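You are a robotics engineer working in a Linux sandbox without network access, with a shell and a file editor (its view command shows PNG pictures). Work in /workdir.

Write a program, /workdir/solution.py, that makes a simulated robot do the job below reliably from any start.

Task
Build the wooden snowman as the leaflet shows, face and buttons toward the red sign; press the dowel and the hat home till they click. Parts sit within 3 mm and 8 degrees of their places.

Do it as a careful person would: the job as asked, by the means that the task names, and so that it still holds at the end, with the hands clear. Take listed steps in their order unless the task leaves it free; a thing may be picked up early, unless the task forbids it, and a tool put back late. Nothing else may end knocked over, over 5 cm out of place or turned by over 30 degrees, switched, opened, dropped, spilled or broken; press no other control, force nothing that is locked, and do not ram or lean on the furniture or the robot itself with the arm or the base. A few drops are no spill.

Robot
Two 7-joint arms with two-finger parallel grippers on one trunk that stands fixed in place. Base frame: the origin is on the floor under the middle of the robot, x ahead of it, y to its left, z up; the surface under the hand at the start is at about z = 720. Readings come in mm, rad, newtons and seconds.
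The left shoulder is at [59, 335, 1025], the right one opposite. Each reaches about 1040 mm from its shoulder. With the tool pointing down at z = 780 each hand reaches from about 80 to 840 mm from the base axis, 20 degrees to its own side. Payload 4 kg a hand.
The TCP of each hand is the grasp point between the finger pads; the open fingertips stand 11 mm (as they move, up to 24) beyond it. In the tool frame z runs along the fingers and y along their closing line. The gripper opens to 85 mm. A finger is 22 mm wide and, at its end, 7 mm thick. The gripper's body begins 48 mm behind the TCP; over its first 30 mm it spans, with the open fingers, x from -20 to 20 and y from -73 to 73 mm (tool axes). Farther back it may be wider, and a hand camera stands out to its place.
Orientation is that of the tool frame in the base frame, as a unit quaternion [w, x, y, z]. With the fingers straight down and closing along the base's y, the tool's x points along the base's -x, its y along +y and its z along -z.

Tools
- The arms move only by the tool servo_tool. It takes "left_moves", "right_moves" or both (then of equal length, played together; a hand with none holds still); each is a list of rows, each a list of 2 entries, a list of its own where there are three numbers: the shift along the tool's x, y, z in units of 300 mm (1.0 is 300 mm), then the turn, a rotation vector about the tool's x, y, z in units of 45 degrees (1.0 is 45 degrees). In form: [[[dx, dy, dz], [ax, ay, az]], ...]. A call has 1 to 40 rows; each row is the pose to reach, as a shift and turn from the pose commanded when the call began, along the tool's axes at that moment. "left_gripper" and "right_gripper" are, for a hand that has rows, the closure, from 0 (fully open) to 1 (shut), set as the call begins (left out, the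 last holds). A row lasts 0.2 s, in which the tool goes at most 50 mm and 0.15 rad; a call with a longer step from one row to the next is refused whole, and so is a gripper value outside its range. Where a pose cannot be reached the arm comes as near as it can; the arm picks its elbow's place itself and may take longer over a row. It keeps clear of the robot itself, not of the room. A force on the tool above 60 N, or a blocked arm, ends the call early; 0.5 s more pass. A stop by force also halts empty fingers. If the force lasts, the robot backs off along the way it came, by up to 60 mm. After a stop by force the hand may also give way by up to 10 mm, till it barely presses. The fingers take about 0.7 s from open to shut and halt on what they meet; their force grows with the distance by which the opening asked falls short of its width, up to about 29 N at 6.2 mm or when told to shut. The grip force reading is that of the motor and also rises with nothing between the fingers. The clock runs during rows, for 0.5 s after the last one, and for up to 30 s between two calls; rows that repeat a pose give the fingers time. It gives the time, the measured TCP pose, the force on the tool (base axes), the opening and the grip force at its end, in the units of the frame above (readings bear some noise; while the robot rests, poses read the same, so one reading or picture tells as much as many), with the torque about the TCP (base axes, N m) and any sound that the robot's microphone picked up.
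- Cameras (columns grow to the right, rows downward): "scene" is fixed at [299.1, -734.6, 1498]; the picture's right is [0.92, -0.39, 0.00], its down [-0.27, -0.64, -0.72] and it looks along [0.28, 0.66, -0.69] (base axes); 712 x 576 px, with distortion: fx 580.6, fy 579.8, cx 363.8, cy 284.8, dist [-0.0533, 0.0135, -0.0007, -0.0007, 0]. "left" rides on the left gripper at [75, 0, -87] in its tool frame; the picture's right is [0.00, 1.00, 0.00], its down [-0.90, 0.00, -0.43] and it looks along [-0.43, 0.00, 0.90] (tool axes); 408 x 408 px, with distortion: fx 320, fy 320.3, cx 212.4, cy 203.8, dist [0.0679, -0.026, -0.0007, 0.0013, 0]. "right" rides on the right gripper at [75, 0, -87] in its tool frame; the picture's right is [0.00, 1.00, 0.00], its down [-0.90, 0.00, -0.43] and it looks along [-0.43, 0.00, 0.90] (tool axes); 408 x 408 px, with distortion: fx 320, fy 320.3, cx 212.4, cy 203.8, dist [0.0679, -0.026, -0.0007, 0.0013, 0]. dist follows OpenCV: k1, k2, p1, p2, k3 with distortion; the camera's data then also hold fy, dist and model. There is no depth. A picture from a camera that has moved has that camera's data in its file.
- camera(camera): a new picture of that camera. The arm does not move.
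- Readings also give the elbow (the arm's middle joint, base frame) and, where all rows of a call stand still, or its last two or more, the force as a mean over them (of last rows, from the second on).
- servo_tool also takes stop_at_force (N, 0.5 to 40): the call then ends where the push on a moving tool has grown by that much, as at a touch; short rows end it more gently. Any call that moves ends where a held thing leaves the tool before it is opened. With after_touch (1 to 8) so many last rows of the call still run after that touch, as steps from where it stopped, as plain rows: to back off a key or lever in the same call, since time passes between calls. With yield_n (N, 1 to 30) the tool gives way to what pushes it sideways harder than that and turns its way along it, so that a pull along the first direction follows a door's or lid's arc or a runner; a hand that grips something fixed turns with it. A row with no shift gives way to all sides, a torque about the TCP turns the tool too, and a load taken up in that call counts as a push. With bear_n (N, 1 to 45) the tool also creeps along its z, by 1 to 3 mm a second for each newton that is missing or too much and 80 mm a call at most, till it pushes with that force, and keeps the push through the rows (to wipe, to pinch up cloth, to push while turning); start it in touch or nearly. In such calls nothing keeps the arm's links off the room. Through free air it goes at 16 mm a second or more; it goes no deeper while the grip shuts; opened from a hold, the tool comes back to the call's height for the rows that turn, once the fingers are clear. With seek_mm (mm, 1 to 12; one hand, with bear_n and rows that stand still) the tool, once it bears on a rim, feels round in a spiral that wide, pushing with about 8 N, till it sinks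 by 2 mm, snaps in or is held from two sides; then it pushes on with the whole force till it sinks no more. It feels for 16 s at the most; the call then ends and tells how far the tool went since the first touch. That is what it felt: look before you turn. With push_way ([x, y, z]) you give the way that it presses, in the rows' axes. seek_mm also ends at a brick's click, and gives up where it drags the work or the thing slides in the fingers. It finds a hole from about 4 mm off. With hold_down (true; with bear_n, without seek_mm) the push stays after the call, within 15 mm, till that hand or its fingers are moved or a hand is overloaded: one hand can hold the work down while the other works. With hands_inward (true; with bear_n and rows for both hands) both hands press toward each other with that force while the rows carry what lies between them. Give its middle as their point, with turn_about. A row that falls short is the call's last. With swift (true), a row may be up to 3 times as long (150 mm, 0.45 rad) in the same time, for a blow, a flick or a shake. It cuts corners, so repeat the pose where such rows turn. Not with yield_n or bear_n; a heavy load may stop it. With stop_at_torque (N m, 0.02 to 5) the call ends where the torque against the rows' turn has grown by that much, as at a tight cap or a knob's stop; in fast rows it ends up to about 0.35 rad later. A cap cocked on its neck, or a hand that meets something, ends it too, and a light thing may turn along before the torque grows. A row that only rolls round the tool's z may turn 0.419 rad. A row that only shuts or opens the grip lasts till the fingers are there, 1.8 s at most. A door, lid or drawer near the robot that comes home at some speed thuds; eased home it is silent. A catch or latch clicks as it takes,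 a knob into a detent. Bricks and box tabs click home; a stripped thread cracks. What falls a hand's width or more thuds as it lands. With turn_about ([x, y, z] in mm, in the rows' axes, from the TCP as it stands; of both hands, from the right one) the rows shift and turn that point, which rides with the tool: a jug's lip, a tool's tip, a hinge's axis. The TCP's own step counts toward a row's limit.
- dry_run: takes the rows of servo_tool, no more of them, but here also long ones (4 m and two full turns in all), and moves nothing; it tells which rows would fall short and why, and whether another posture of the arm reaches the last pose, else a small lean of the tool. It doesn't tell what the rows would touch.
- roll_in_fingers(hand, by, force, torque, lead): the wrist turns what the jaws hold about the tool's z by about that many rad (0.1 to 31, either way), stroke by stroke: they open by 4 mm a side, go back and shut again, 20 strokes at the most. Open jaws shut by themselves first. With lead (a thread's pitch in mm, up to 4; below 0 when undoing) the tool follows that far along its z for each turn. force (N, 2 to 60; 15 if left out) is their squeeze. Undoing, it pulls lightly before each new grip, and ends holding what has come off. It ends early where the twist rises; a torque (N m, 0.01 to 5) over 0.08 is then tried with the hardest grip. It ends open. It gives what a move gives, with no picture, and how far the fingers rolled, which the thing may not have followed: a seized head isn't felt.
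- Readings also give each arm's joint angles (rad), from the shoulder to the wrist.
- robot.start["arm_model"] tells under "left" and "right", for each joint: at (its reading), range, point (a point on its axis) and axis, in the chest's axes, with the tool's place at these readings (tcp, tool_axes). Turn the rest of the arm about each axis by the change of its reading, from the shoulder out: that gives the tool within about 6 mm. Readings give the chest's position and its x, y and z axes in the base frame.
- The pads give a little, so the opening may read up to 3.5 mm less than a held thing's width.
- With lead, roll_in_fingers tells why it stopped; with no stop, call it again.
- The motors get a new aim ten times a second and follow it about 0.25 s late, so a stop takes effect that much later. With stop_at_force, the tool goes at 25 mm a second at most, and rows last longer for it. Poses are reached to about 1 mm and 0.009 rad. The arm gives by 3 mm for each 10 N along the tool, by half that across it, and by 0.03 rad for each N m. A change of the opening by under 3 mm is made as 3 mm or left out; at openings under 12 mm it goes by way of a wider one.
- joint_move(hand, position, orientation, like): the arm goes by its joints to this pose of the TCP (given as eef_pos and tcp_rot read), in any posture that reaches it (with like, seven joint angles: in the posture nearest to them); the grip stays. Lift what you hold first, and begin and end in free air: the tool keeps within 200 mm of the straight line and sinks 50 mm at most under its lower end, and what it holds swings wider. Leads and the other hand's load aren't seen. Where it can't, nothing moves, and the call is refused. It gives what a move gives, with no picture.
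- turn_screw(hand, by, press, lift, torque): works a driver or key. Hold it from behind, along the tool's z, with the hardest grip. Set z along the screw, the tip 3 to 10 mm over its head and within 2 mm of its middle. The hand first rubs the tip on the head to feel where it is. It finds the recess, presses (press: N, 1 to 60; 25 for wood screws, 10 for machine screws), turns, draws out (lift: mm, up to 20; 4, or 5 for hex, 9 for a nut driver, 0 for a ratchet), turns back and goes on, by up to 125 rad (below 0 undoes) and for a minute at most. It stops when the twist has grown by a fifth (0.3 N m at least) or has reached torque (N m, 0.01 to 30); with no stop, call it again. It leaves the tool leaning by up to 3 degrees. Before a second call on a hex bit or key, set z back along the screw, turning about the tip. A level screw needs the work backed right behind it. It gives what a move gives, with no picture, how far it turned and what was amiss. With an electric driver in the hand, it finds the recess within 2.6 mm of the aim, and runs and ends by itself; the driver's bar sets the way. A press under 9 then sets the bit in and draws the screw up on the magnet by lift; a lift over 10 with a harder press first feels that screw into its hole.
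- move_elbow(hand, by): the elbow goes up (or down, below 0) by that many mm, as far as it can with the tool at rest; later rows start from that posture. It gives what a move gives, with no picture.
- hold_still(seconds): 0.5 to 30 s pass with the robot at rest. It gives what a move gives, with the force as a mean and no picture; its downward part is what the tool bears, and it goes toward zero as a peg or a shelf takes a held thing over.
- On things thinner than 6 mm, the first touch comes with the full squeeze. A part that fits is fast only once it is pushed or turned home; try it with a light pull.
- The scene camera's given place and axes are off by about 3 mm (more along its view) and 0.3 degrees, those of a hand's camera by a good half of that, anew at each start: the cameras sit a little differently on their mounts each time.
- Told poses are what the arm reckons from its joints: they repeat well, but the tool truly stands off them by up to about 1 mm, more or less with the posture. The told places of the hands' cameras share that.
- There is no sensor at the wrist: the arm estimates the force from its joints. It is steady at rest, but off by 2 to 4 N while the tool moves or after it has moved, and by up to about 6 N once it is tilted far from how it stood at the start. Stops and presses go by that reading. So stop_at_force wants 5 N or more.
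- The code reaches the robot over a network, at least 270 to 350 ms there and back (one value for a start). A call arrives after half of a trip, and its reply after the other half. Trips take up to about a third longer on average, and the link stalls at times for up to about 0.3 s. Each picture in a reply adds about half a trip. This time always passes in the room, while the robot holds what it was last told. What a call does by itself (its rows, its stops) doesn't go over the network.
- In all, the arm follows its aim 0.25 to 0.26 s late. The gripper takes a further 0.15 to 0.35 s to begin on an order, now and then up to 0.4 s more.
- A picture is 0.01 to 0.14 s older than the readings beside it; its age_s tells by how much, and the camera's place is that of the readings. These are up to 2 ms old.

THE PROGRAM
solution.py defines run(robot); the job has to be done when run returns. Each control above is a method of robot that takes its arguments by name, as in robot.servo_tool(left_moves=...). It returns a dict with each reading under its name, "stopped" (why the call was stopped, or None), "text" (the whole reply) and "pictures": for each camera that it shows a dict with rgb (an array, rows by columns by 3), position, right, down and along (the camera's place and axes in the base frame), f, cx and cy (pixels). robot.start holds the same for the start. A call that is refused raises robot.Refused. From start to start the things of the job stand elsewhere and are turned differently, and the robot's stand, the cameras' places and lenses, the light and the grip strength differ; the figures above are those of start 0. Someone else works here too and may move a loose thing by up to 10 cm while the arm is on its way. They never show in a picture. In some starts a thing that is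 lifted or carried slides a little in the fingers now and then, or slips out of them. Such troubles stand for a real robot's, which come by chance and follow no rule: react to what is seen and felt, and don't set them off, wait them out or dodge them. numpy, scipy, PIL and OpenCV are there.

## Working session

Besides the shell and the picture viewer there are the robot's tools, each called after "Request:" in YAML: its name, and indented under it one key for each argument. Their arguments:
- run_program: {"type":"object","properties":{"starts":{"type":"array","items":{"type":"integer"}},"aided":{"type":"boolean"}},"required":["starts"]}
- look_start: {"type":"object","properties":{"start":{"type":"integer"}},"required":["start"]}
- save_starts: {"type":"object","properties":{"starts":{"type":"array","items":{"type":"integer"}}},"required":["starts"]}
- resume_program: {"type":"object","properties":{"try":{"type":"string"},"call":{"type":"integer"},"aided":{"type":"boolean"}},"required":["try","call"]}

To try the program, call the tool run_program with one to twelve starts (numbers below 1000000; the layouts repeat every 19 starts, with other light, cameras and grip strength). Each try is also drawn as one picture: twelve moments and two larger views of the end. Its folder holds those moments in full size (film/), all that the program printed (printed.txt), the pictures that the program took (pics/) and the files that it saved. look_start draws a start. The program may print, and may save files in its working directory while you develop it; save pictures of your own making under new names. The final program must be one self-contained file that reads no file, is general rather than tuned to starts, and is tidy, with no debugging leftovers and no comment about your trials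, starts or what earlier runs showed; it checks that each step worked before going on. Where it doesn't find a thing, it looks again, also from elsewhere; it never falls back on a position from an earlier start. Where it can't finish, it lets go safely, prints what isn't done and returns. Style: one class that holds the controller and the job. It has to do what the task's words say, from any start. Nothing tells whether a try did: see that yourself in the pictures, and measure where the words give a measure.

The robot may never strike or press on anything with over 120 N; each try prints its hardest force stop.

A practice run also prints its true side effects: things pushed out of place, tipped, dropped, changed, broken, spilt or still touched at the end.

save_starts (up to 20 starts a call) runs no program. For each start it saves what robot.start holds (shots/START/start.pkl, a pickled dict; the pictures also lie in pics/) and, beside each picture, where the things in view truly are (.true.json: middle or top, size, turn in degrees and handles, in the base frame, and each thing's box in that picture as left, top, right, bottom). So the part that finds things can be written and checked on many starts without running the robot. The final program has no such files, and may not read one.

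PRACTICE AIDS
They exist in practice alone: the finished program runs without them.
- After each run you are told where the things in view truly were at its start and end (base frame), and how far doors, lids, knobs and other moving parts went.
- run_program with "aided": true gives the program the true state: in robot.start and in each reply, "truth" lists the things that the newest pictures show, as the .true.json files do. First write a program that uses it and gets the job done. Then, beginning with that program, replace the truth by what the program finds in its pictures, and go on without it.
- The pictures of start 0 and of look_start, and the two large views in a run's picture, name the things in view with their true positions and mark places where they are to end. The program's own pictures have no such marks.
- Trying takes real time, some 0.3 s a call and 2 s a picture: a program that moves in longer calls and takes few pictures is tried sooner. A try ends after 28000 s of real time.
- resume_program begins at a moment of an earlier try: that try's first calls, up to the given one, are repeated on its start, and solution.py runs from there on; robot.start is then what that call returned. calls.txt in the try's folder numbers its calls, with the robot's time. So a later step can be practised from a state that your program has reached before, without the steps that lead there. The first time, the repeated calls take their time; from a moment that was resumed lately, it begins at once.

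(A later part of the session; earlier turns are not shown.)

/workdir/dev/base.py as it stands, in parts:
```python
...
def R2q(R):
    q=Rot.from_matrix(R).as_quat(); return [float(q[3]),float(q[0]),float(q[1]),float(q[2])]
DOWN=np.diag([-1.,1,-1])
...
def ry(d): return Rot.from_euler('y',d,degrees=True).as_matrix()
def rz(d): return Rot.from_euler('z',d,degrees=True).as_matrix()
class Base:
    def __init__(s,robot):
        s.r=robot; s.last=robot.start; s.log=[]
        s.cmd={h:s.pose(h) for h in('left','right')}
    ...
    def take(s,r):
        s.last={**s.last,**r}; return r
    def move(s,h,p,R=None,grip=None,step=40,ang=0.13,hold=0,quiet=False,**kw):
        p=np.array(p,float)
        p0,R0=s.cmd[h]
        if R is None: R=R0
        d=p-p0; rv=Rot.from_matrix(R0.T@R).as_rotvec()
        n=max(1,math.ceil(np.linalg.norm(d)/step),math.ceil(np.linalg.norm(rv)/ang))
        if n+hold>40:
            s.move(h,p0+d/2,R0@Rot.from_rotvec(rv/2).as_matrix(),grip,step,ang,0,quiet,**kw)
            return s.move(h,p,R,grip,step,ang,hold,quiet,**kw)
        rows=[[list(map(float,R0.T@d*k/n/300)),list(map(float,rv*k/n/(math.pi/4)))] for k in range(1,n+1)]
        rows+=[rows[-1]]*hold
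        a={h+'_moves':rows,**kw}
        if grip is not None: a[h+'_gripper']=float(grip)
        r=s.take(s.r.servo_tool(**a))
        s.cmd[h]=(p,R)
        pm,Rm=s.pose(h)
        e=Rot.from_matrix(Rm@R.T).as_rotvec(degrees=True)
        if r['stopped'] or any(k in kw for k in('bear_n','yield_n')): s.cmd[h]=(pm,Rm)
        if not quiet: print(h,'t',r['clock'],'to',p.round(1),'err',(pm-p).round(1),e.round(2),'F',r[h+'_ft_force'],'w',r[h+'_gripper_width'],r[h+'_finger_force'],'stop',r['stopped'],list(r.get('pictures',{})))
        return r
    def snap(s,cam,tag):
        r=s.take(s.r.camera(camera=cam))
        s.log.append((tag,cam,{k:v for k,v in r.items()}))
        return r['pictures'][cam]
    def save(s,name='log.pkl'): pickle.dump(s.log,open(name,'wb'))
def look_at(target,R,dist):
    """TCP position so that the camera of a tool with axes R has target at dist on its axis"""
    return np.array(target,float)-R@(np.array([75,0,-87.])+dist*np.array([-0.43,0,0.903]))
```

```bash
cd /workdir; cat > dev/mont.py <<'EOF'
import sys,glob
from PIL import Image,ImageDraw
def mont(ims,out,cols=3,scale=1.0,labels=None):
    ims=[Image.open(i).convert('RGB') if isinstance(i,str) else (Image.fromarray(i) if not isinstance(i,Image.Image) else i) for i in ims]
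    ims=[i.resize((int(i.width*scale),int(i.height*scale)),Image.LANCZOS) if scale!=1 else i for i in ims]
    w=max(i.width for i in ims);h=max(i.height for i in ims)
    W=Image.new('RGB',(w*min(cols,len(ims)),h*((len(ims)+cols-1)//cols)))
    for k,i in enumerate(ims):
        W.paste(i,((k%cols)*w,(k//cols)*h))
        if labels: ImageDraw.Draw(W).text(((k%cols)*w+3,(k//cols)*h+3),str(labels[k]),fill=(255,255,0))
    W.save(out)
if __name__=='__main__':
    f=sys.argv[4:]
    mont(f,sys.argv[1],int(sys.argv[2]),float(sys.argv[3]),[x.split('/')[-1] for x in f])
EOF
python3 dev/mont.py v/a.png 2 2.2 runs/002_start0/pics/00[2479]_right.png
```

```text
(no output)
```

View /workdir/v/a.png

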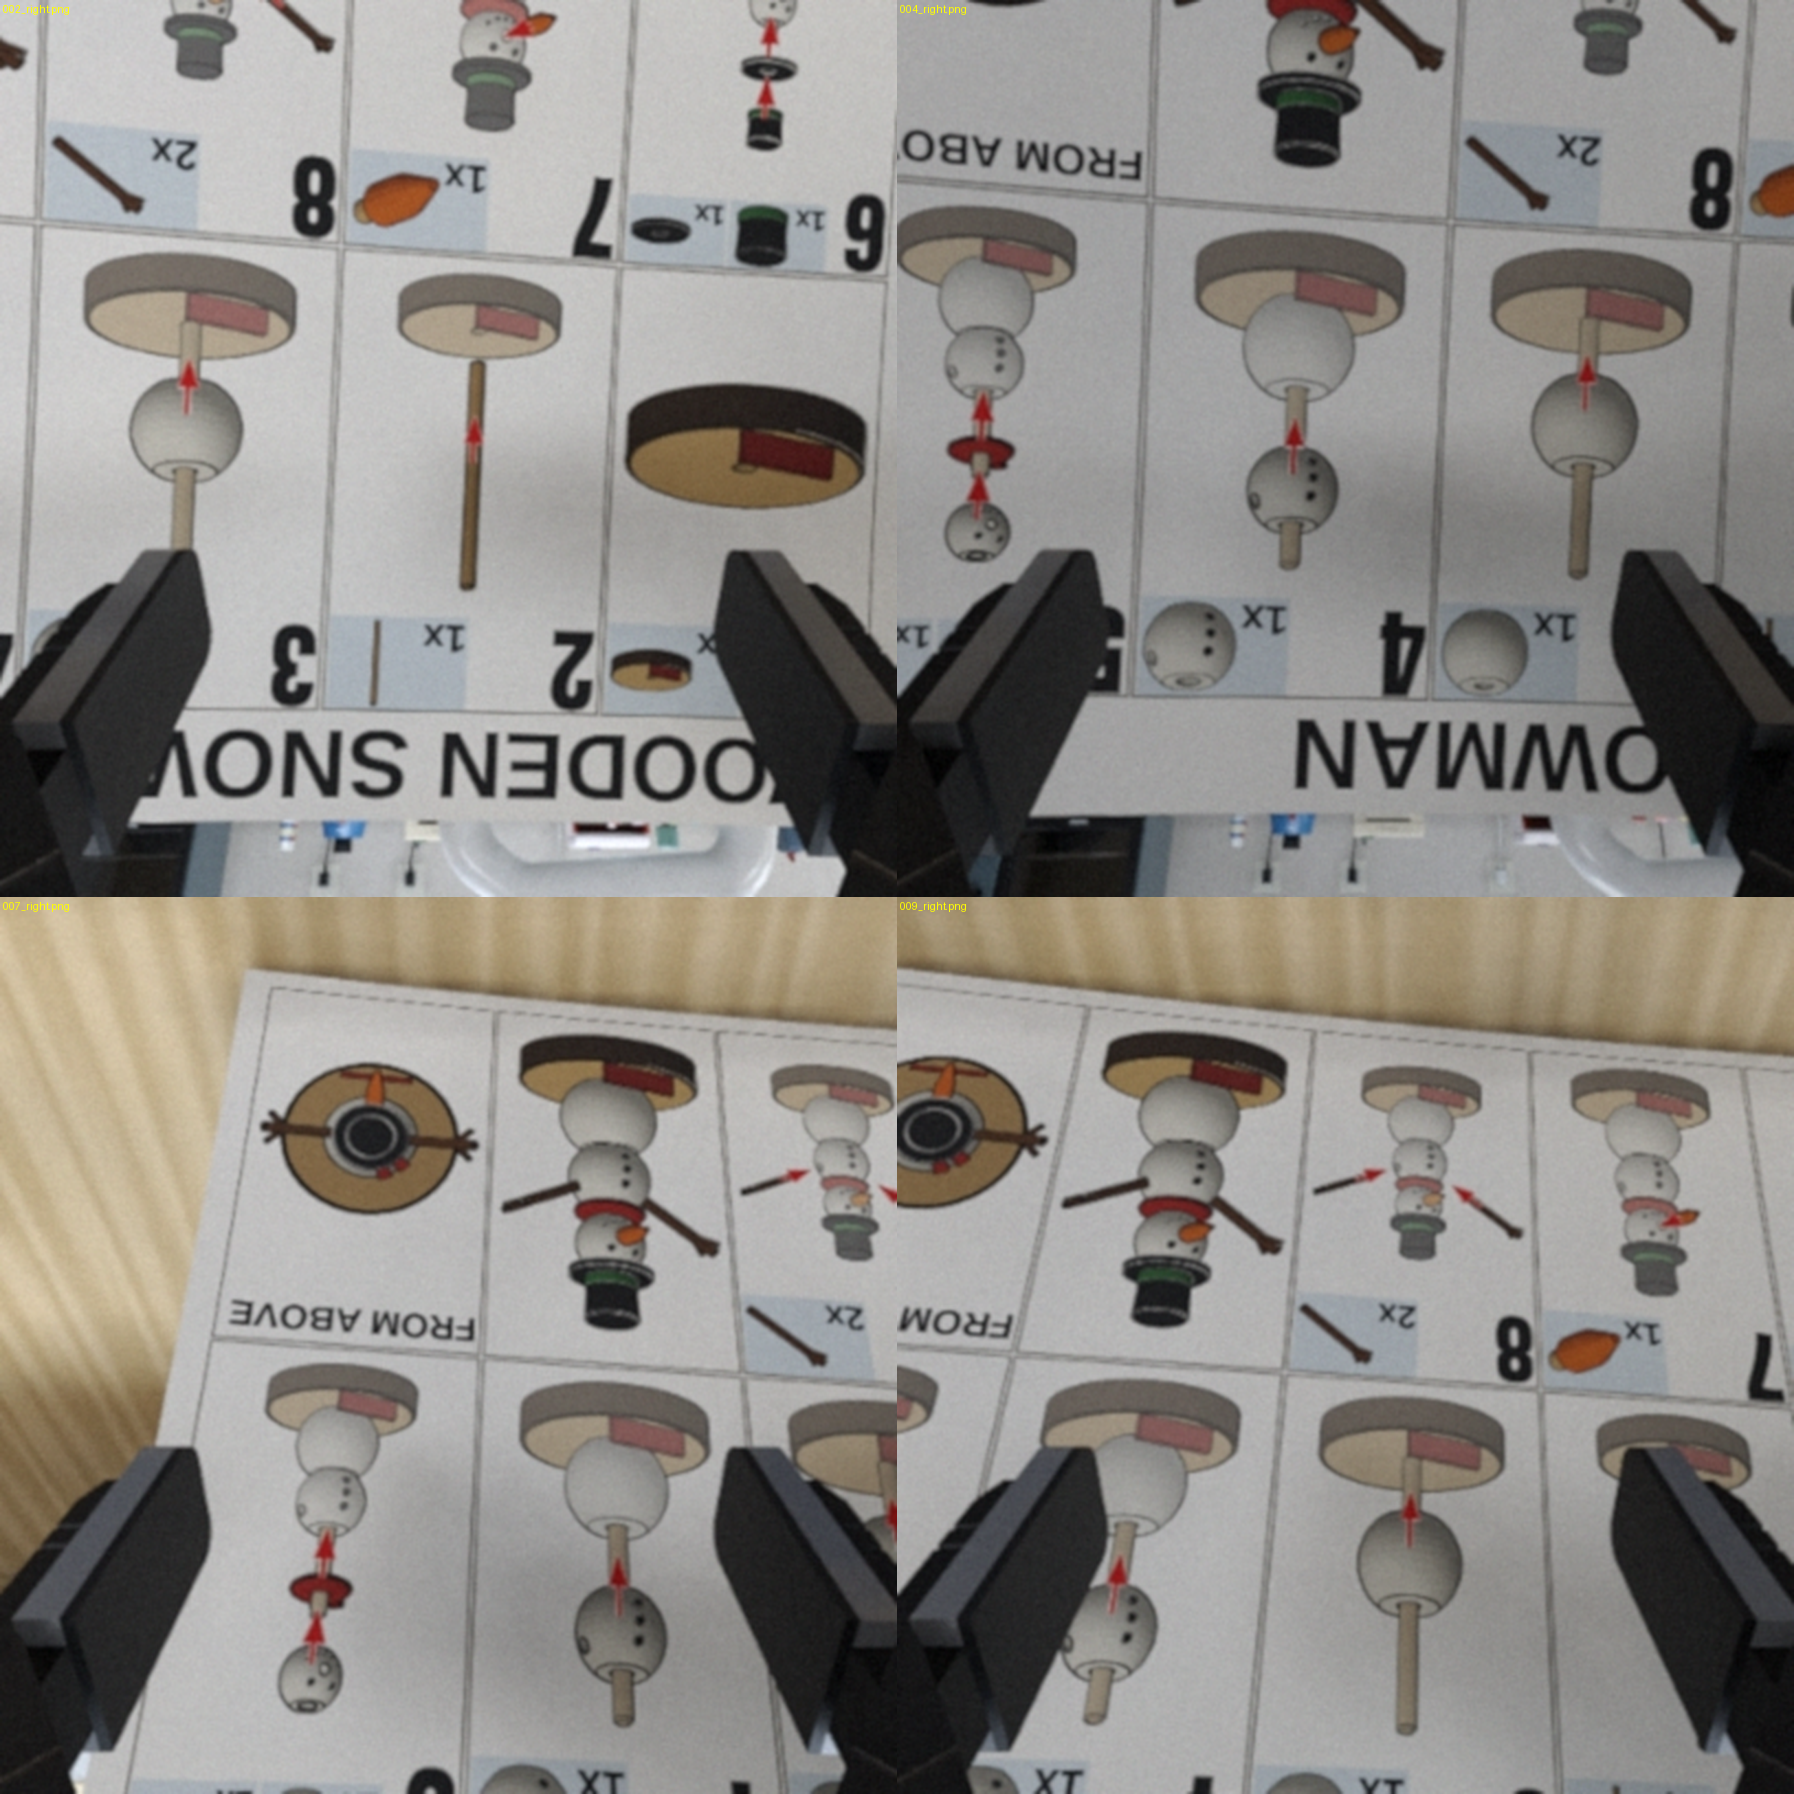

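View /workdir/runs/002_start0/film.png

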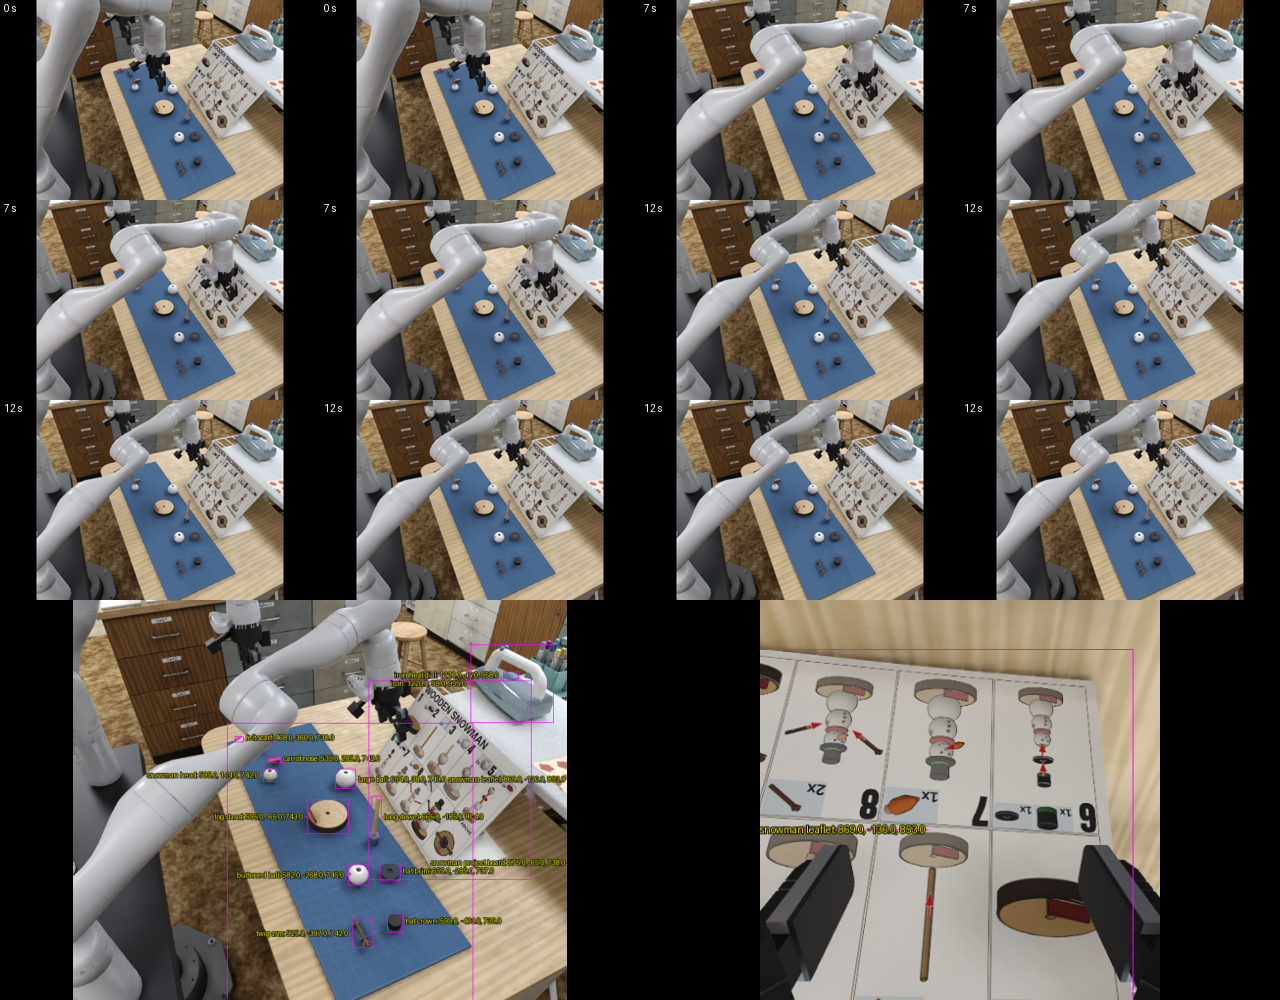

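```bash
cd /workdir; cat > dev/e2.py <<'EOF'
def run(robot):
    b=Base(robot)
    T={}
    for t in robot.start['truth']: T.setdefault(t['name'],[]).append(np.array(t['centre']))
    def view(h,tag,c,az,el,dist):
        # camera looks along azimuth az, el degrees below the horizon
        R=rz(az)@ry(-(64.5-el))@DOWN
        p=look_at(c,R,dist)
        p0,R0=b.cmd[h]
        if np.linalg.norm((p-p0)[:2])>60 and min(p[2],p0[2])<900:
            b.move(h,[p0[0],p0[1],max(p0[2],920)],quiet=True)
            b.move(h,[p[0],p[1],max(p[2],920)],R,quiet=True)
        b.move(h,p,R,hold=2)
        b.snap(h,tag)
    b.move('left',[450,350,1000])
    view('right','stand',T['log stand'][0]+[0,0,3],0,90,170)
    view('right','stand2',T['log stand'][0]+[0,0,3],0,50,170)
    view('right','bb',T['buttoned ball'][0],0,90,160)
    view('right','bb2',T['buttoned ball'][0],0,45,150)
    view('right','bb3',T['buttoned ball'][0]+[0,0,5],80,35,150)
    view('right','bb4',T['buttoned ball'][0],-85,45,150)
    view('right','brim',T['hat brim'][0],0,45,150)
    view('right','crown',T['hat crown'][0],0,45,150)
    view('right','twig',T['twig arm'][1],0,90,150)
    view('right','twig2',T['twig arm'][1],0,45,150)
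    view('right','dowel',T['long dowel'][0],0,45,260)
    b.move('right',[450,-350,1000],DOWN)
    view('left','head',T['snowman head'][0],20,90,160)
    view('left','head2',T['snowman head'][0],-60,45,150)
    view('left','head3',T['snowman head'][0],28,45,150)
    view('left','head4',T['snowman head'][0],118,45,150)
    view('left','nose',T['carrot nose'][0],90,45,150)
    view('left','nose2',T['carrot nose'][0],0,90,150)
    view('left','scarf',T['felt scarf'][0],0,90,150)
    view('left','scarf2',T['felt scarf'][0],0,45,150)
    view('left','ltwig',T['twig arm'][0],0,90,150)
    view('left','large',T['large ball'][0],0,90,175)
    b.save()
EOF
cat dev/base.py dev/e2.py > solution.py
```

```text
(no output)
```

Request:
run_program:
  starts: [0]
  aided: true

```text
start 0: the program ran to its end; ended at 115 s after 64 calls; force stops 0; side effects: none; picture: runs/003_start0/film.png
truly, at the start (base frame, mm): large ball middle [694.0, 38.0, 749.0], turned -54.0 degrees; buttoned ball middle [582.0, -268.0, 745.0], turned 175.0 degrees; felt scarf middle [468.0, 360.0, 730.0], turned 104.0 degrees; snowman head middle [505.0, 144.0, 742.0], turned -152.0 degrees; hat brim middle [655.0, -285.0, 737.0], turned -90.0 degrees; carrot nose middle [535.0, 205.0, 742.0], turned 180.0 degrees; twig arm middle [515.0, 297.0, 742.0], turned 90.0 degrees; twig arm middle [525.0, -397.0, 742.0], turned -90.0 degrees; long dowel middle [665.0, -185.0, 804.0], turned 180.0 degrees; hat crown middle [599.0, -403.0, 739.0], turned -66.0 degrees; log stand middle [595.0, -65.0, 743.0], turned -90.0 degrees; snowman project board middle [575.0, -65.0, 738.0], turned -90.0 degrees; snowman leaflet middle [869.0, -136.0, 853.0], turned -95.0 degrees
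truly, at the end (base frame, mm): large ball middle [694.0, 38.0, 749.0], turned -54.0 degrees; buttoned ball middle [582.0, -268.0, 745.0], turned 175.0 degrees; snowman head middle [505.0, 144.0, 742.0], turned -152.0 degrees; hat brim middle [655.0, -285.0, 737.0], turned -90.0 degrees; carrot nose middle [535.0, 205.0, 742.0], turned 180.0 degrees; twig arm middle [515.0, 297.0, 742.0], turned 90.0 degrees; twig arm middle [525.0, -397.0, 742.0], turned -90.0 degrees; long dowel middle [665.0, -185.0, 804.0], turned 180.0 degrees; hat crown middle [599.0, -403.0, 739.0], turned -66.0 degrees; log stand middle [595.0, -65.0, 743.0], turned -90.0 degrees; snowman project board middle [575.0, -65.0, 738.0], turned -90.0 degrees; snowman leaflet middle [869.0, -136.0, 853.0], turned -95.0 degrees
1.0, 1.1] w 85.1 0.1 stop None []
right t 16.5 to [ 612.3 -268.   794.2] err [ -8.4 -12.7   9.4] [ 0.27 -4.52  0.17] F [-1.0, 0.5, 1.2] w 85.1 0.1 stop None []
right t 19.8 to [ 575.7 -268.   794.2] err [ -8.1 -13.    6.7] [ 0.38 -4.29 -0.17] F [-0.5, 0.4, -0.6] w 85.1 0.0 stop None []
right t 23.4 to [ 579.4 -282.5  797.3] err [-9.6 -8.6  6.1] [ -1.24  -1.48 -27.35] F [-1.8, 0.7, -0.7] w 85.1 0.0 stop None []
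right t 29.9 to [ 581.5 -261.7  794.2] err [ -0.1 -11.3   5.6] [ -1.44  -1.52 -27.42] F [-1.9, 1.2, -0.9] w 85.1 0.2 stop None []
right t 37.3 to [ 648.7 -285.   786.2] err [-18.4 -39.8   8.1] [ -1.42  -1.7  -27.25] F [0.3, 0.6, 0.0] w 85.1 0.1 stop None []
right t 43.5 to [ 592.7 -403.   788.2] err [-66.2  -0.6   7.5] [ -1.42  -1.59 -27.25] F [0.6, 1.7, -0.3] w 85.1 0.1 stop None []
right t 46.7 to [ 555.3 -397.   781.2] err [-59.3  15.6   6.1] [ -1.21  -1.46 -27.37] F [-0.9, 0.9, -0.3] w 85.1 0.1 stop None []
right t 49.9 to [ 518.7 -397.   791.2] err [-55.1  31.9   5.1] [ -1.16  -1.47 -27.44] F [-1.3, 0.5, 0.9] w 85.1 0.0 stop None []
right t 55.5 to [ 581. -185.  931.] err [ 31.9 -16.3   4.4] [ -1.06  -1.47 -27.31] F [1.2, 0.2, 0.5] w 85.1 0.0 stop None []
right t 58.1 to [ 450. -350. 1000.] err [-30.2  64.2   2.9] [ -1.04  -1.85 -27.43] F [-0.3, 2.7, -0.6] w 85.1 0.0 stop None []
left t 64.9 to [533.5 154.4 791.2] err [-0.3  0.3  0.5] [-0.05 -0.04  0.1 ] F [0.3, -0.4, 1.8] w 85.1 0.0 stop None []
left t 69.3 to [501.9 149.4 791.2] err [-0.5 -0.   0.8] [-0.1   0.16  0.07] F [1.3, -0.9, -0.4] w 85.1 0.0 stop None []
left t 73.4 to [499.5 141.1 791.2] err [-0.2 -0.2  0.5] [-0.11  0.01 -0.06] F [1.5, -0.7, 0.8] w 85.1 0.0 stop None []
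left t 77.7 to [507.9 138.5 791.2] err [-0.5 -0.5  0.4] [-0.1  -0.07 -0.19] F [0.5, -0.1, 1.4] w 85.1 0.0 stop None []
left t 83.9 to [535.  198.7 791.2] err [-0.2  0.1  0.3] [-0.04  0.05  0.17] F [1.3, 0.4, 0.8] w 85.1 0.1 stop None []
left t 88.4 to [565.3 205.  781.2] err [-0.5  0.4  0.3] [-0.06 -0.09  0.25] F [1.4, -1.1, 1.4] w 85.1 0.0 stop None []
left t 95.9 to [498.3 360.  769.2] err [-0.9 -0.2  0.8] [0.05 0.04 0.22] F [1.0, -0.6, 0.9] w 85.1 0.0 stop None []
left t 99.5 to [461.7 360.  779.2] err [-0.8  0.2  0.8] [-0.25  0.05  0.07] F [1.3, -0.3, 0.5] w 85.1 0.0 stop None []
left t 106.7 to [545.3 297.  781.2] err [-0.6  0.3  0.2] [0.05 0.15 0.22] F [0.1, 0.3, 1.7] w 85.1 0.1 stop None []
left t 114.8 to [724.4  38.  813.2] err [-108.6  157.6    0.5] [0.05 0.15 0.22] F [0.5, -0.7, 1.6] w 85.1 0.0 stop None []
```

```bash
cd /workdir; cat runs/003_start0/printed.txt; python3 - <<'EOF'
import pickle,sys
sys.path.insert(0,'dev')
from mont import mont
L=pickle.load(open('runs/003_start0/log.pkl','rb'))
for t,c,r in L: print(t,r[c+'_joint angles'],r.get(c+" joints allow a turn about the tool's z of"))
mont([r['pictures'][c]['rgb'] for t,c,r in L],'v/a.png',5,1.0,[t for t,c,r in L])
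EOF
```

```text
left t 1.5 to [ 450.  350. 1000.] err [-1.2  0.2  0.8] [-0.23 -0.11  0.  ] F [1.9, 0.3, 0.3] w 85.1 0.0 stop None []
right t 7.2 to [625.3 -65.  805.2] err [ -9.4 -12.9  11.1] [ 0.25 -4.52  0.06] F [-0.7, 0.7, 0.1] w 85.1 0.0 stop None []
right t 10.3 to [580.2 -65.  810.9] err [ -9.6 -13.6   7.8] [ 0.24 -4.5  -0.08] F [0.0, 1.0, 1.1] w 85.1 0.1 stop None []
right t 16.5 to [ 612.3 -268.   794.2] err [ -8.4 -12.7   9.4] [ 0.27 -4.52  0.17] F [-1.0, 0.5, 1.2] w 85.1 0.1 stop None []
right t 19.8 to [ 575.7 -268.   794.2] err [ -8.1 -13.    6.7] [ 0.38 -4.29 -0.17] F [-0.5, 0.4, -0.6] w 85.1 0.0 stop None []
right t 23.4 to [ 579.4 -282.5  797.3] err [-9.6 -8.6  6.1] [ -1.24  -1.48 -27.35] F [-1.8, 0.7, -0.7] w 85.1 0.0 stop None []
right t 29.9 to [ 581.5 -261.7  794.2] err [ -0.1 -11.3   5.6] [ -1.44  -1.52 -27.42] F [-1.9, 1.2, -0.9] w 85.1 0.2 stop None []
right t 37.3 to [ 648.7 -285.   786.2] err [-18.4 -39.8   8.1] [ -1.42  -1.7  -27.25] F [0.3, 0.6, 0.0] w 85.1 0.1 stop None []
right t 43.5 to [ 592.7 -403.   788.2] err [-66.2  -0.6   7.5] [ -1.42  -1.59 -27.25] F [0.6, 1.7, -0.3] w 85.1 0.1 stop None []
right t 46.7 to [ 555.3 -397.   781.2] err [-59.3  15.6   6.1] [ -1.21  -1.46 -27.37] F [-0.9, 0.9, -0.3] w 85.1 0.1 stop None []
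right t 49.9 to [ 518.7 -397.   791.2] err [-55.1  31.9   5.1] [ -1.16  -1.47 -27.44] F [-1.3, 0.5, 0.9] w 85.1 0.0 stop None []
right t 55.5 to [ 581. -185.  931.] err [ 31.9 -16.3   4.4] [ -1.06  -1.47 -27.31] F [1.2, 0.2, 0.5] w 85.1 0.0 stop None []
right t 58.1 to [ 450. -350. 1000.] err [-30.2  64.2   2.9] [ -1.04  -1.85 -27.43] F [-0.3, 2.7, -0.6] w 85.1 0.0 stop None []
left t 64.9 to [533.5 154.4 791.2] err [-0.3  0.3  0.5] [-0.05 -0.04  0.1 ] F [0.3, -0.4, 1.8] w 85.1 0.0 stop None []
left t 69.3 to [501.9 149.4 791.2] err [-0.5 -0.   0.8] [-0.1   0.16  0.07] F [1.3, -0.9, -0.4] w 85.1 0.0 stop None []
left t 73.4 to [499.5 141.1 791.2] err [-0.2 -0.2  0.5] [-0.11  0.01 -0.06] F [1.5, -0.7, 0.8] w 85.1 0.0 stop None []
left t 77.7 to [507.9 138.5 791.2] err [-0.5 -0.5  0.4] [-0.1  -0.07 -0.19] F [0.5, -0.1, 1.4] w 85.1 0.0 stop None []
left t 83.9 to [535.  198.7 791.2] err [-0.2  0.1  0.3] [-0.04  0.05  0.17] F [1.3, 0.4, 0.8] w 85.1 0.1 stop None []
left t 88.4 to [565.3 205.  781.2] err [-0.5  0.4  0.3] [-0.06 -0.09  0.25] F [1.4, -1.1, 1.4] w 85.1 0.0 stop None []
left t 95.9 to [498.3 360.  769.2] err [-0.9 -0.2  0.8] [0.05 0.04 0.22] F [1.0, -0.6, 0.9] w 85.1 0.0 stop None []
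left t 99.5 to [461.7 360.  779.2] err [-0.8  0.2  0.8] [-0.25  0.05  0.07] F [1.3, -0.3, 0.5] w 85.1 0.0 stop None []
left t 106.7 to [545.3 297.  781.2] err [-0.6  0.3  0.2] [0.05 0.15 0.22] F [0.1, 0.3, 1.7] w 85.1 0.1 stop None []
left t 114.8 to [724.4  38.  813.2] err [-108.6  157.6    0.5] [0.05 0.15 0.22] F [0.5, -0.7, 1.6] w 85.1 0.0 stop None []Traceback (most recent call last):
  File "<stdin>", line 5, in <module>
KeyError: 'right_joint angles'
```

View /workdir/v/a.png

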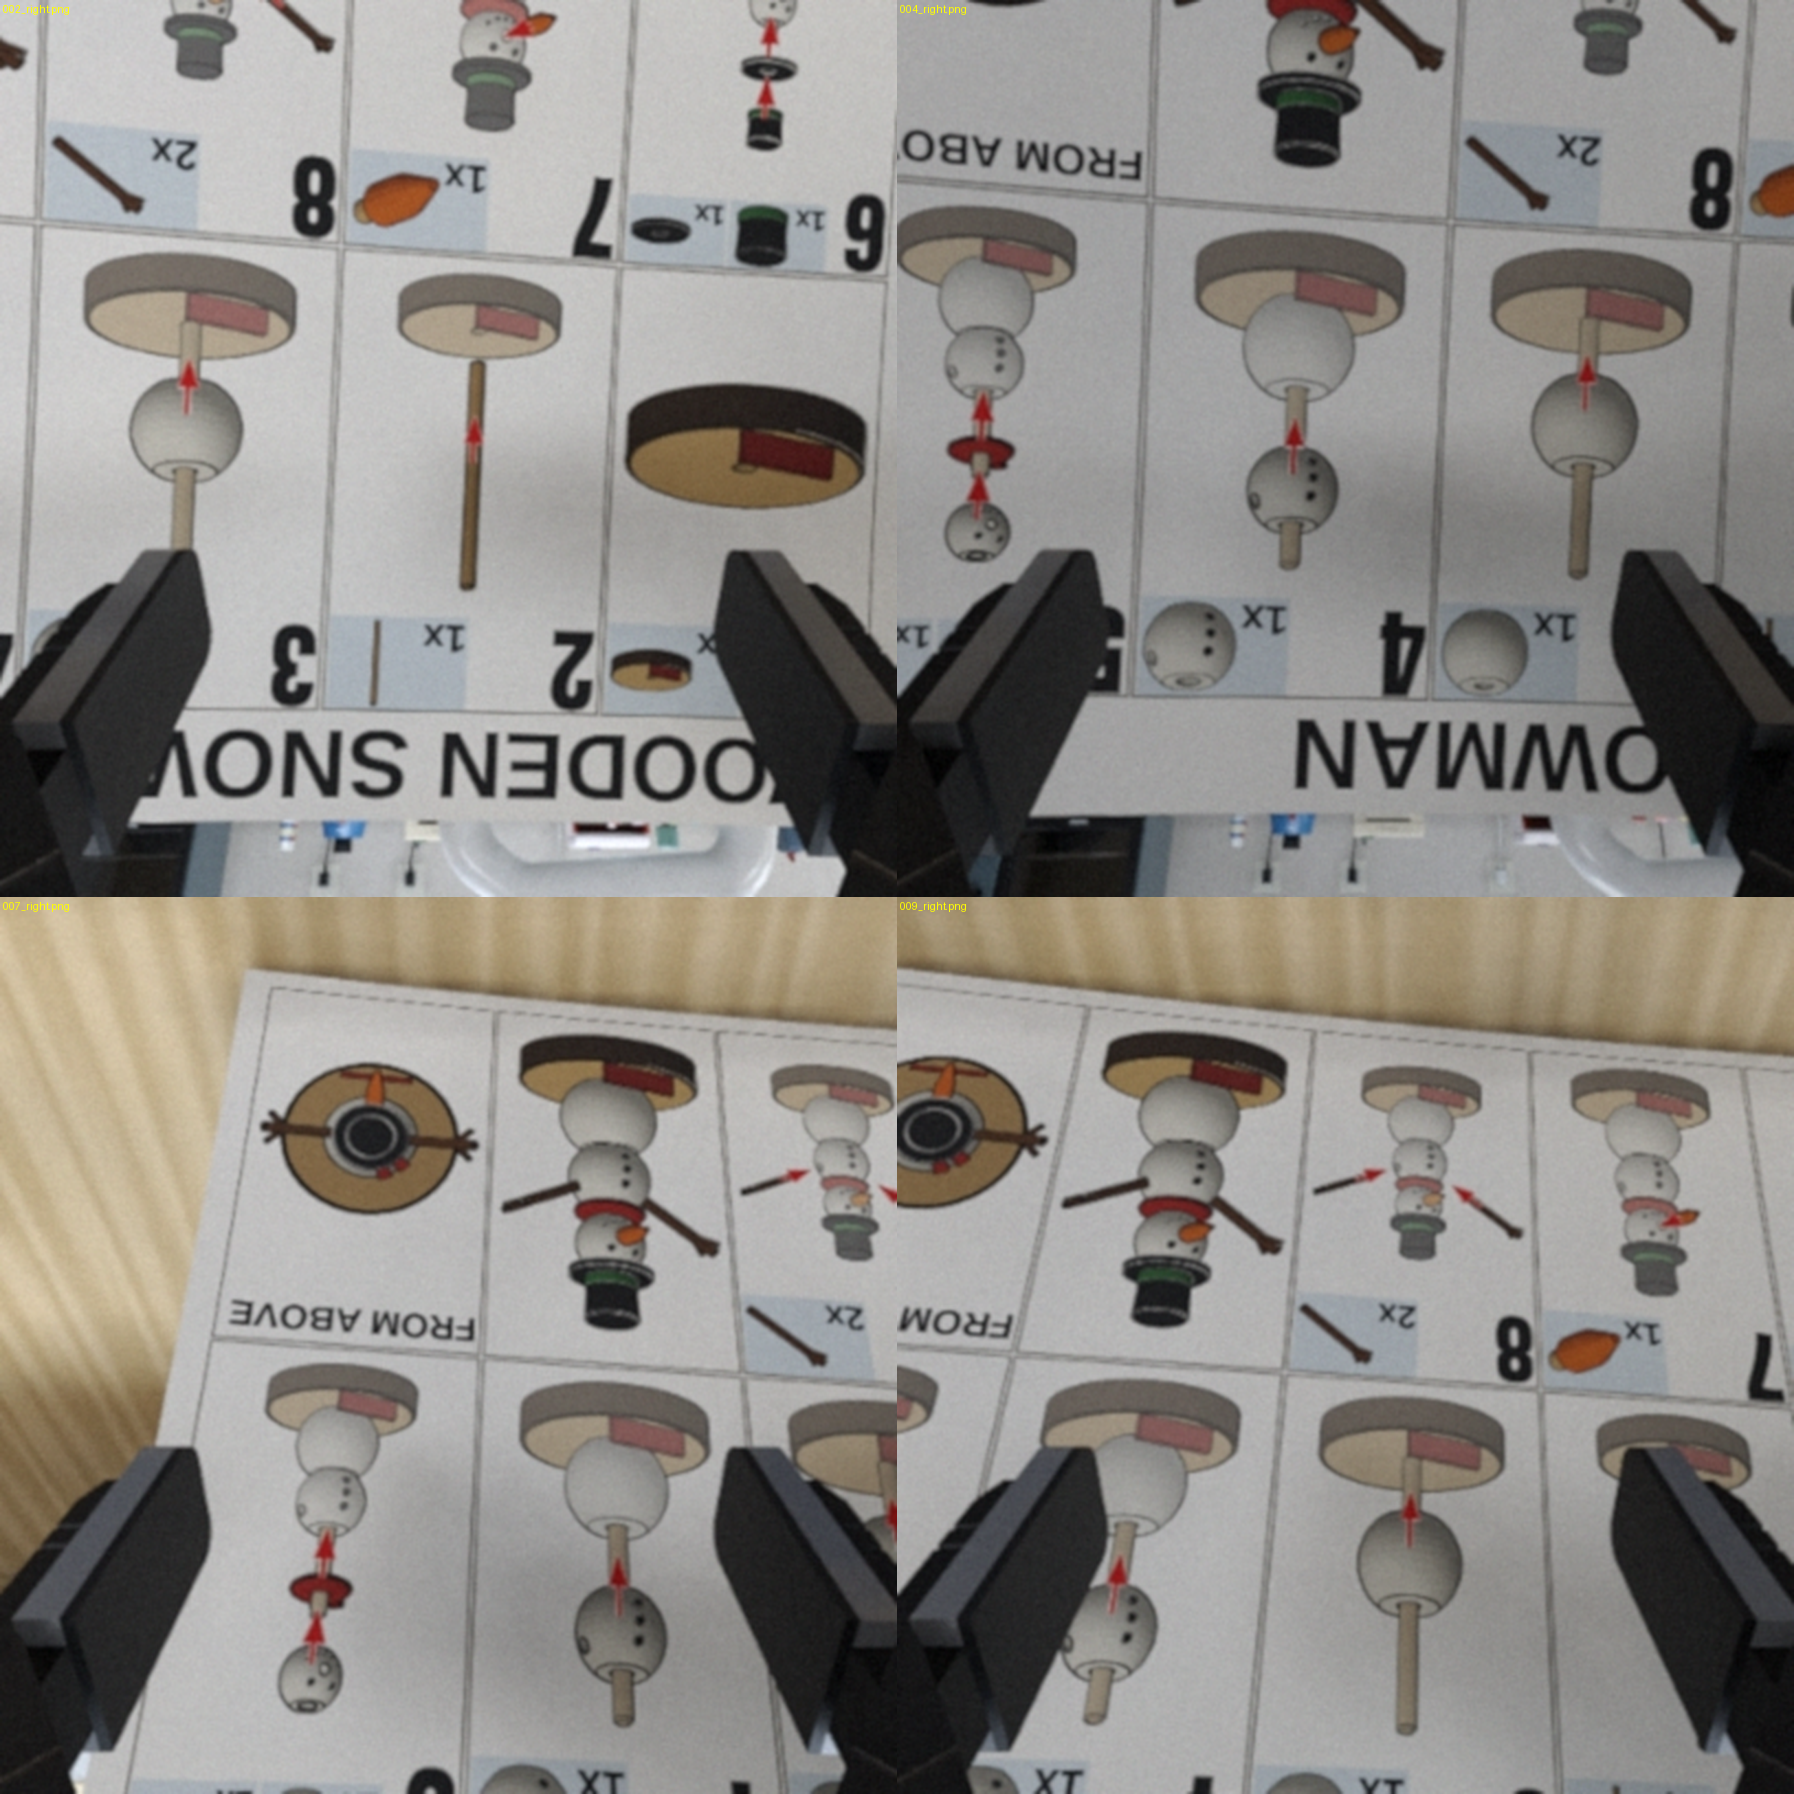

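```bash
cd /workdir; python3 - <<'EOF'
import pickle,sys
sys.path.insert(0,'dev')
from mont import mont
L=pickle.load(open('runs/003_start0/log.pkl','rb'))
print({k:v for k,v in L[0][2].items() if k not in('pictures','truth')})
mont([r['pictures'][c]['rgb'] for t,c,r in L][:20],'v/a.png',5,1.0,[t for t,c,r in L])
EOF
```

```text
{'stopped': None, 'text': 'taken', 'taken': ''}
```

View /workdir/v/a.png

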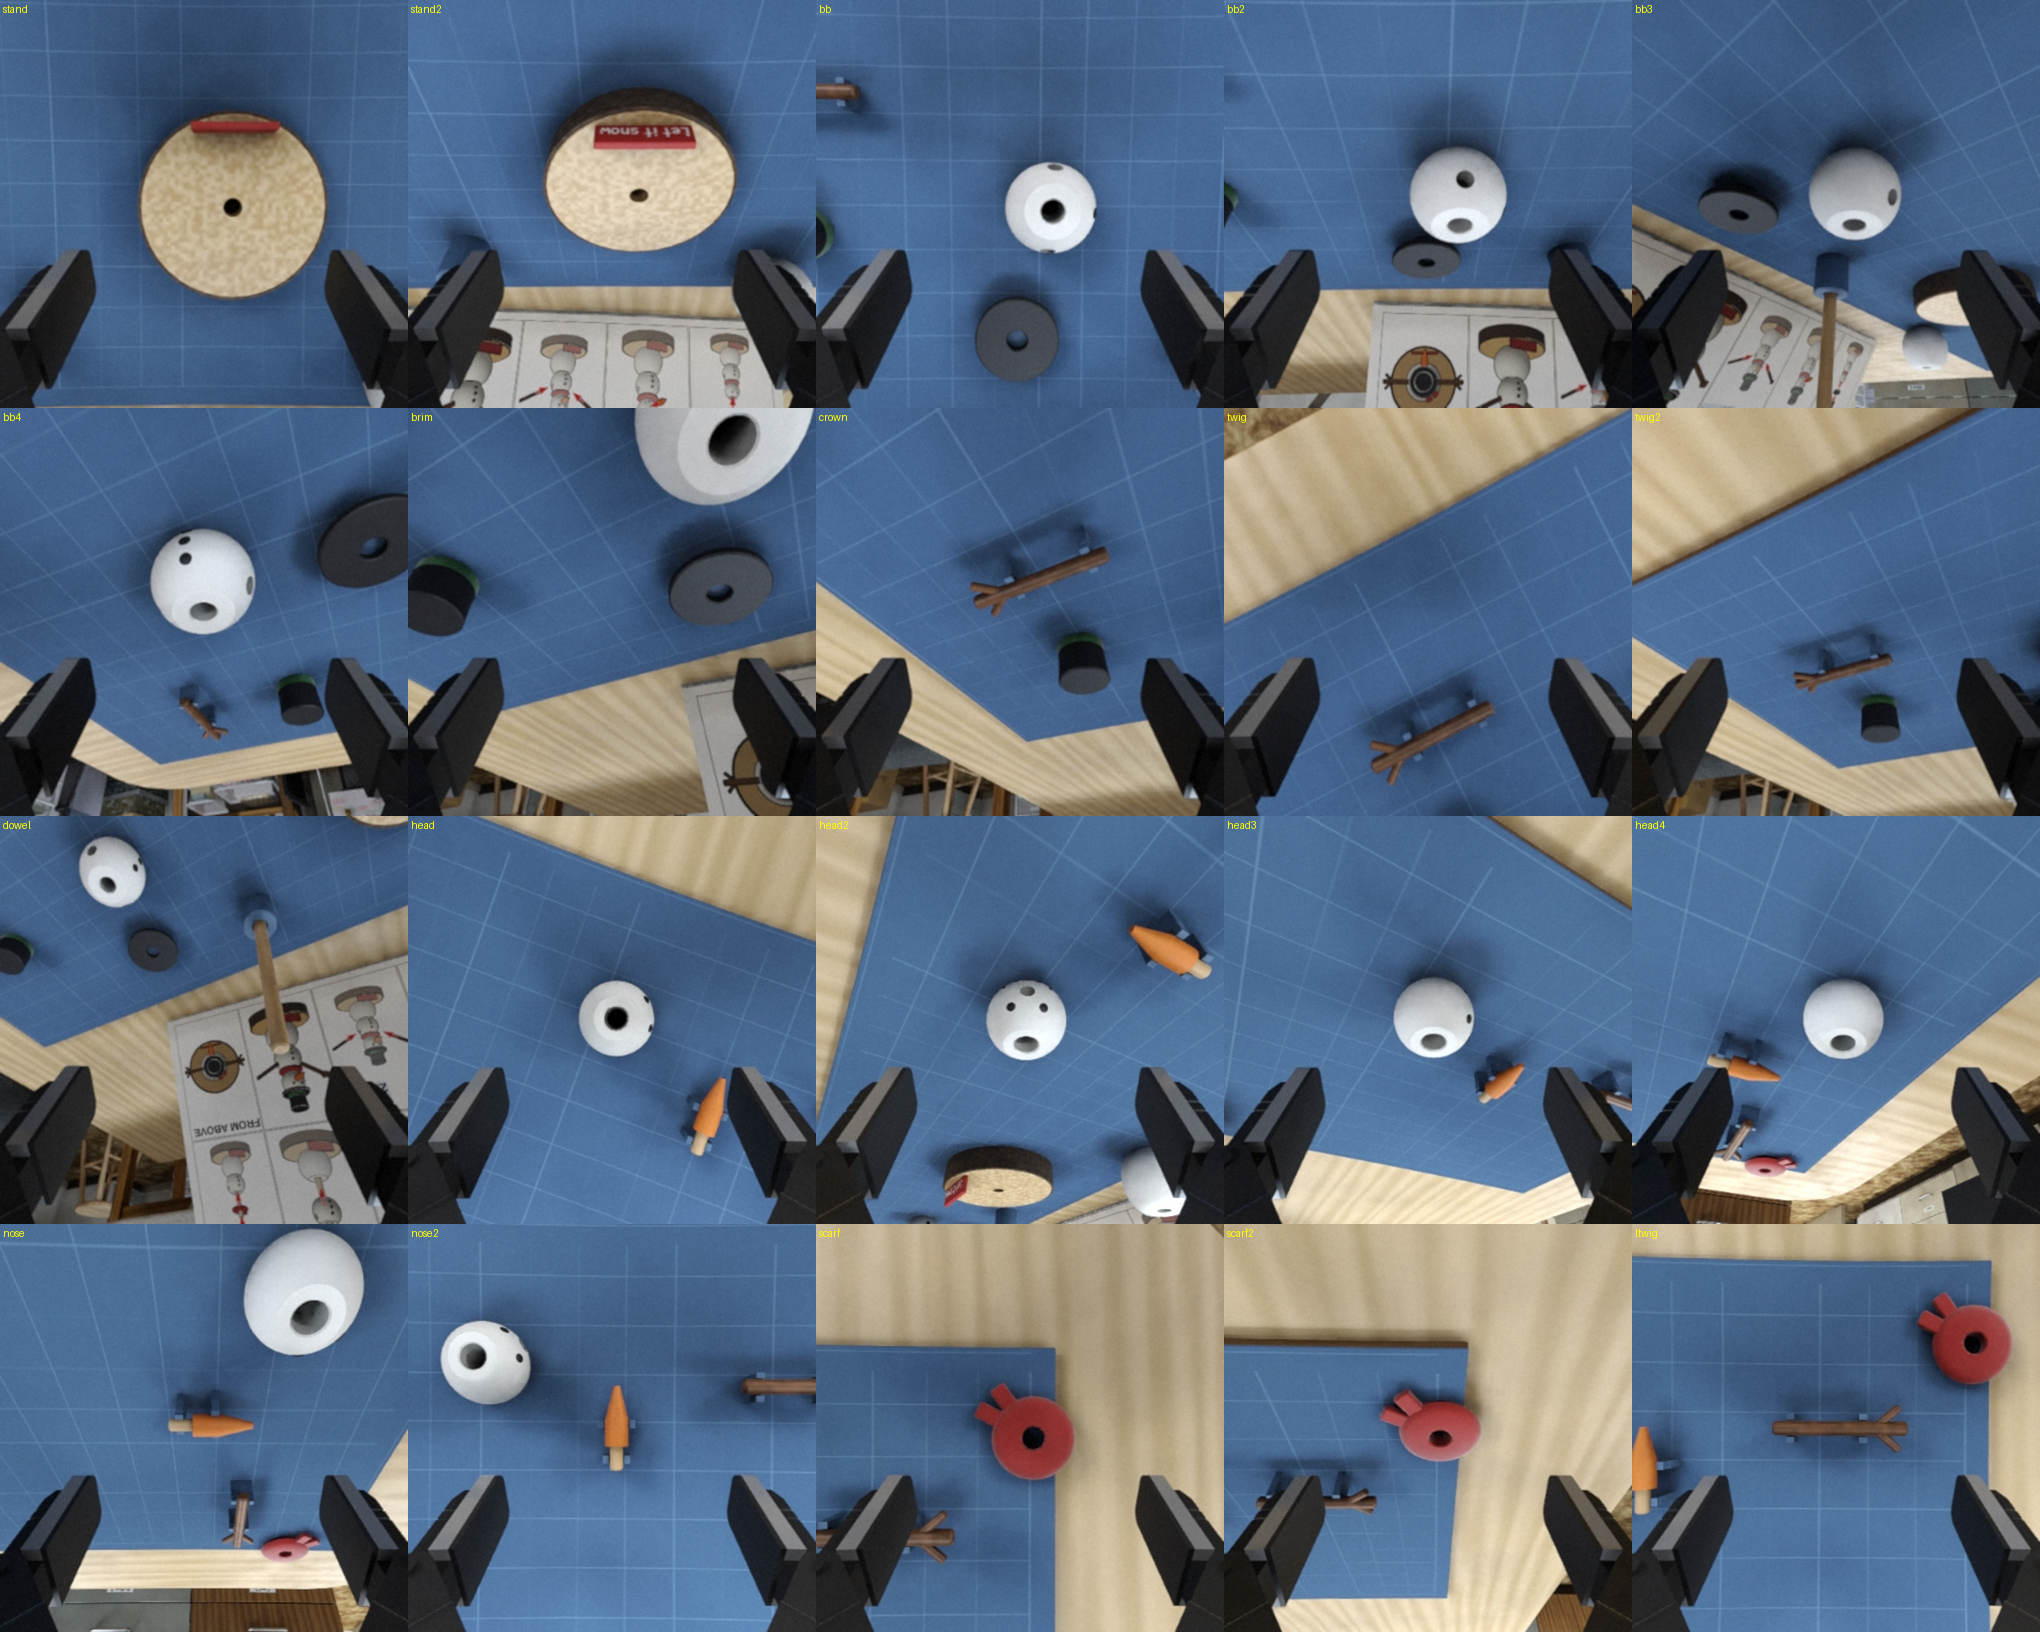

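```bash
cd /workdir; cat >> dev/base.py <<'EOF'
class Kin:
    def __init__(s,m,chest):
        s.q0=np.array(m['at']); s.lim=np.array(m['range']); s.pt=np.array(m['point'])+chest
        s.ax=np.array(m['axis']); s.ax/=np.linalg.norm(s.ax,axis=1)[:,None]
        s.tcp=np.array(m['tcp'])+chest; s.R=Rot.from_matrix(np.array(m['tool_axes']).T).as_matrix()
        s.K=[np.array([[0,-a[2],a[1]],[a[2],0,-a[0]],[-a[1],a[0],0]]) for a in s.ax]; s.K2=[k@k for k in s.K]
    def fk(s,q):
        R=np.eye(3); t=np.zeros(3); P=np.empty((7,3)); A=np.empty((7,3))
        for i,d in enumerate(q-s.q0):
            P[i]=R@s.pt[i]+t; A[i]=R@s.ax[i]
            R=R@(np.eye(3)+math.sin(d)*s.K[i]+(1-math.cos(d))*s.K2[i]); t=P[i]-R@s.pt[i]
        return R@s.tcp+t,R@s.R,P,A
    def ik(s,p,R,q,home=None,it=60,pull=0.1):
        q=np.array(q,float)
        for k in range(it):
            t,M,P,A=s.fk(q)
            e=np.r_[(p-t)/300,Rot.from_matrix(R@M.T).as_rotvec()]
            J=np.vstack([np.cross(A,t-P).T/300,A.T])
            Ji=J.T@np.linalg.inv(J@J.T+1e-4*np.eye(6))
            d=Ji@e
            if home is not None and k<it-8: d+=(np.eye(7)-Ji@J)@((home-q)*[1,1,1,1,1,1,0])*pull
            d*=min(1,0.3/max(1e-9,abs(d).max()))
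            q=np.clip(q+d,s.lim[:,0],s.lim[:,1])
            if abs(d).max()<1e-4: break
        return q,np.linalg.norm(e)
def tool(az,tilt,roll=0):
    """fingers point along azimuth az, tilt degrees from straight down; roll 0: camera under/behind, 180: camera on top"""
    return rz(az)@ry(-tilt)@DOWN@rz(roll)
EOF
python3 - <<'EOF'
import re
s=open('/workdir/dev/base.py').read()
s=s.replace("if r['stopped'] or any(k in kw for k in('bear_n','yield_n')): s.cmd[h]=(pm,Rm)","if r['stopped'] or any(k in kw for k in('bear_n','yield_n')) or 'short' in r['text']: s.cmd[h]=(pm,Rm)\n        extra=[l for l in r['text'].split('\\n') if not l.startswith(('left','right','chest','clock'))]\n        if extra: print('   TEXT',extra)\n        s.moves.append((h,p,R,{k:v for k,v in r.items() if k!='pictures'}))")
s=s.replace("s.log=[]","s.log=[]; s.moves=[]").replace("pickle.dump(s.log,open(name,'wb'))","pickle.dump(s.log,open(name,'wb')); pickle.dump(s.moves,open('moves.pkl','wb'))")
s=s.replace("s.log.append((tag,cam,{k:v for k,v in r.items()}))","s.log.append((tag,cam,{**s.last}))")
s=s.replace("'stop',r['stopped'],list(r.get('pictures',{})))","'q',r[h+'_joint angles'],'stop',r['stopped'])")
open('/workdir/dev/base.py','w').write(s)
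EOF
cat > dev/e3.py <<'EOF'
def run(robot):
    b=Base(robot)
    print(robot.dry_run(right_moves=[[[0,0,0.5],[0,0,0]],[[0,0,0.5],[0,1,0]],[[0,0,0.5],[0,0,3.9]]]))
    print(robot.dry_run(right_moves=[[[0,0,0.5],[0,0,0]]]))
    p=np.array([560,-100,900.])
    b.move('right',p,tool(0,0))
    b.move('right',p,hold=2)
    for d in [(0.3,0,0)]*4+[(-0.3,0,0)]*4+[(0,0.3,0)]*4+[(0,-0.3,0)]*4+[(0,0,-0.3)]*3+[(0,0,5),(0,0,-5),(0,0,-20)]:
        p=p+d; b.move('right',p)
    # gripper portrait
    b.move('right',[520,-120,950],tool(0,0))
    b.move('left',[500,330,1000],tool(0,0))
    R=tool(-90,64.5)
    b.move('left',look_at([500,-120,1030],R,420),R)
    for g in (0,0.5,1):
        b.move('right',[520,-120,950],grip=g,hold=5); b.snap('left',f'side{g}')
    b.move('right',[520,-120,950],tool(-90,0))
    for g in (1,0.75,0.5,0.25,0):
        b.move('right',[520,-120,950],grip=g,hold=5); b.snap('left',f'front{g}'); b.snap('right',f'own{g}')
    try:
        r=b.take(robot.joint_move(hand='right',position=[520,-250,1000],orientation=R2q(tool(20,40,180))))
        print(r['text'])
    except robot.Refused as e: print('refused',e)
    b.snap('scene','sc')
    b.save()
EOF
cat dev/base.py dev/e3.py > solution.py
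```

```text
(no output)
```

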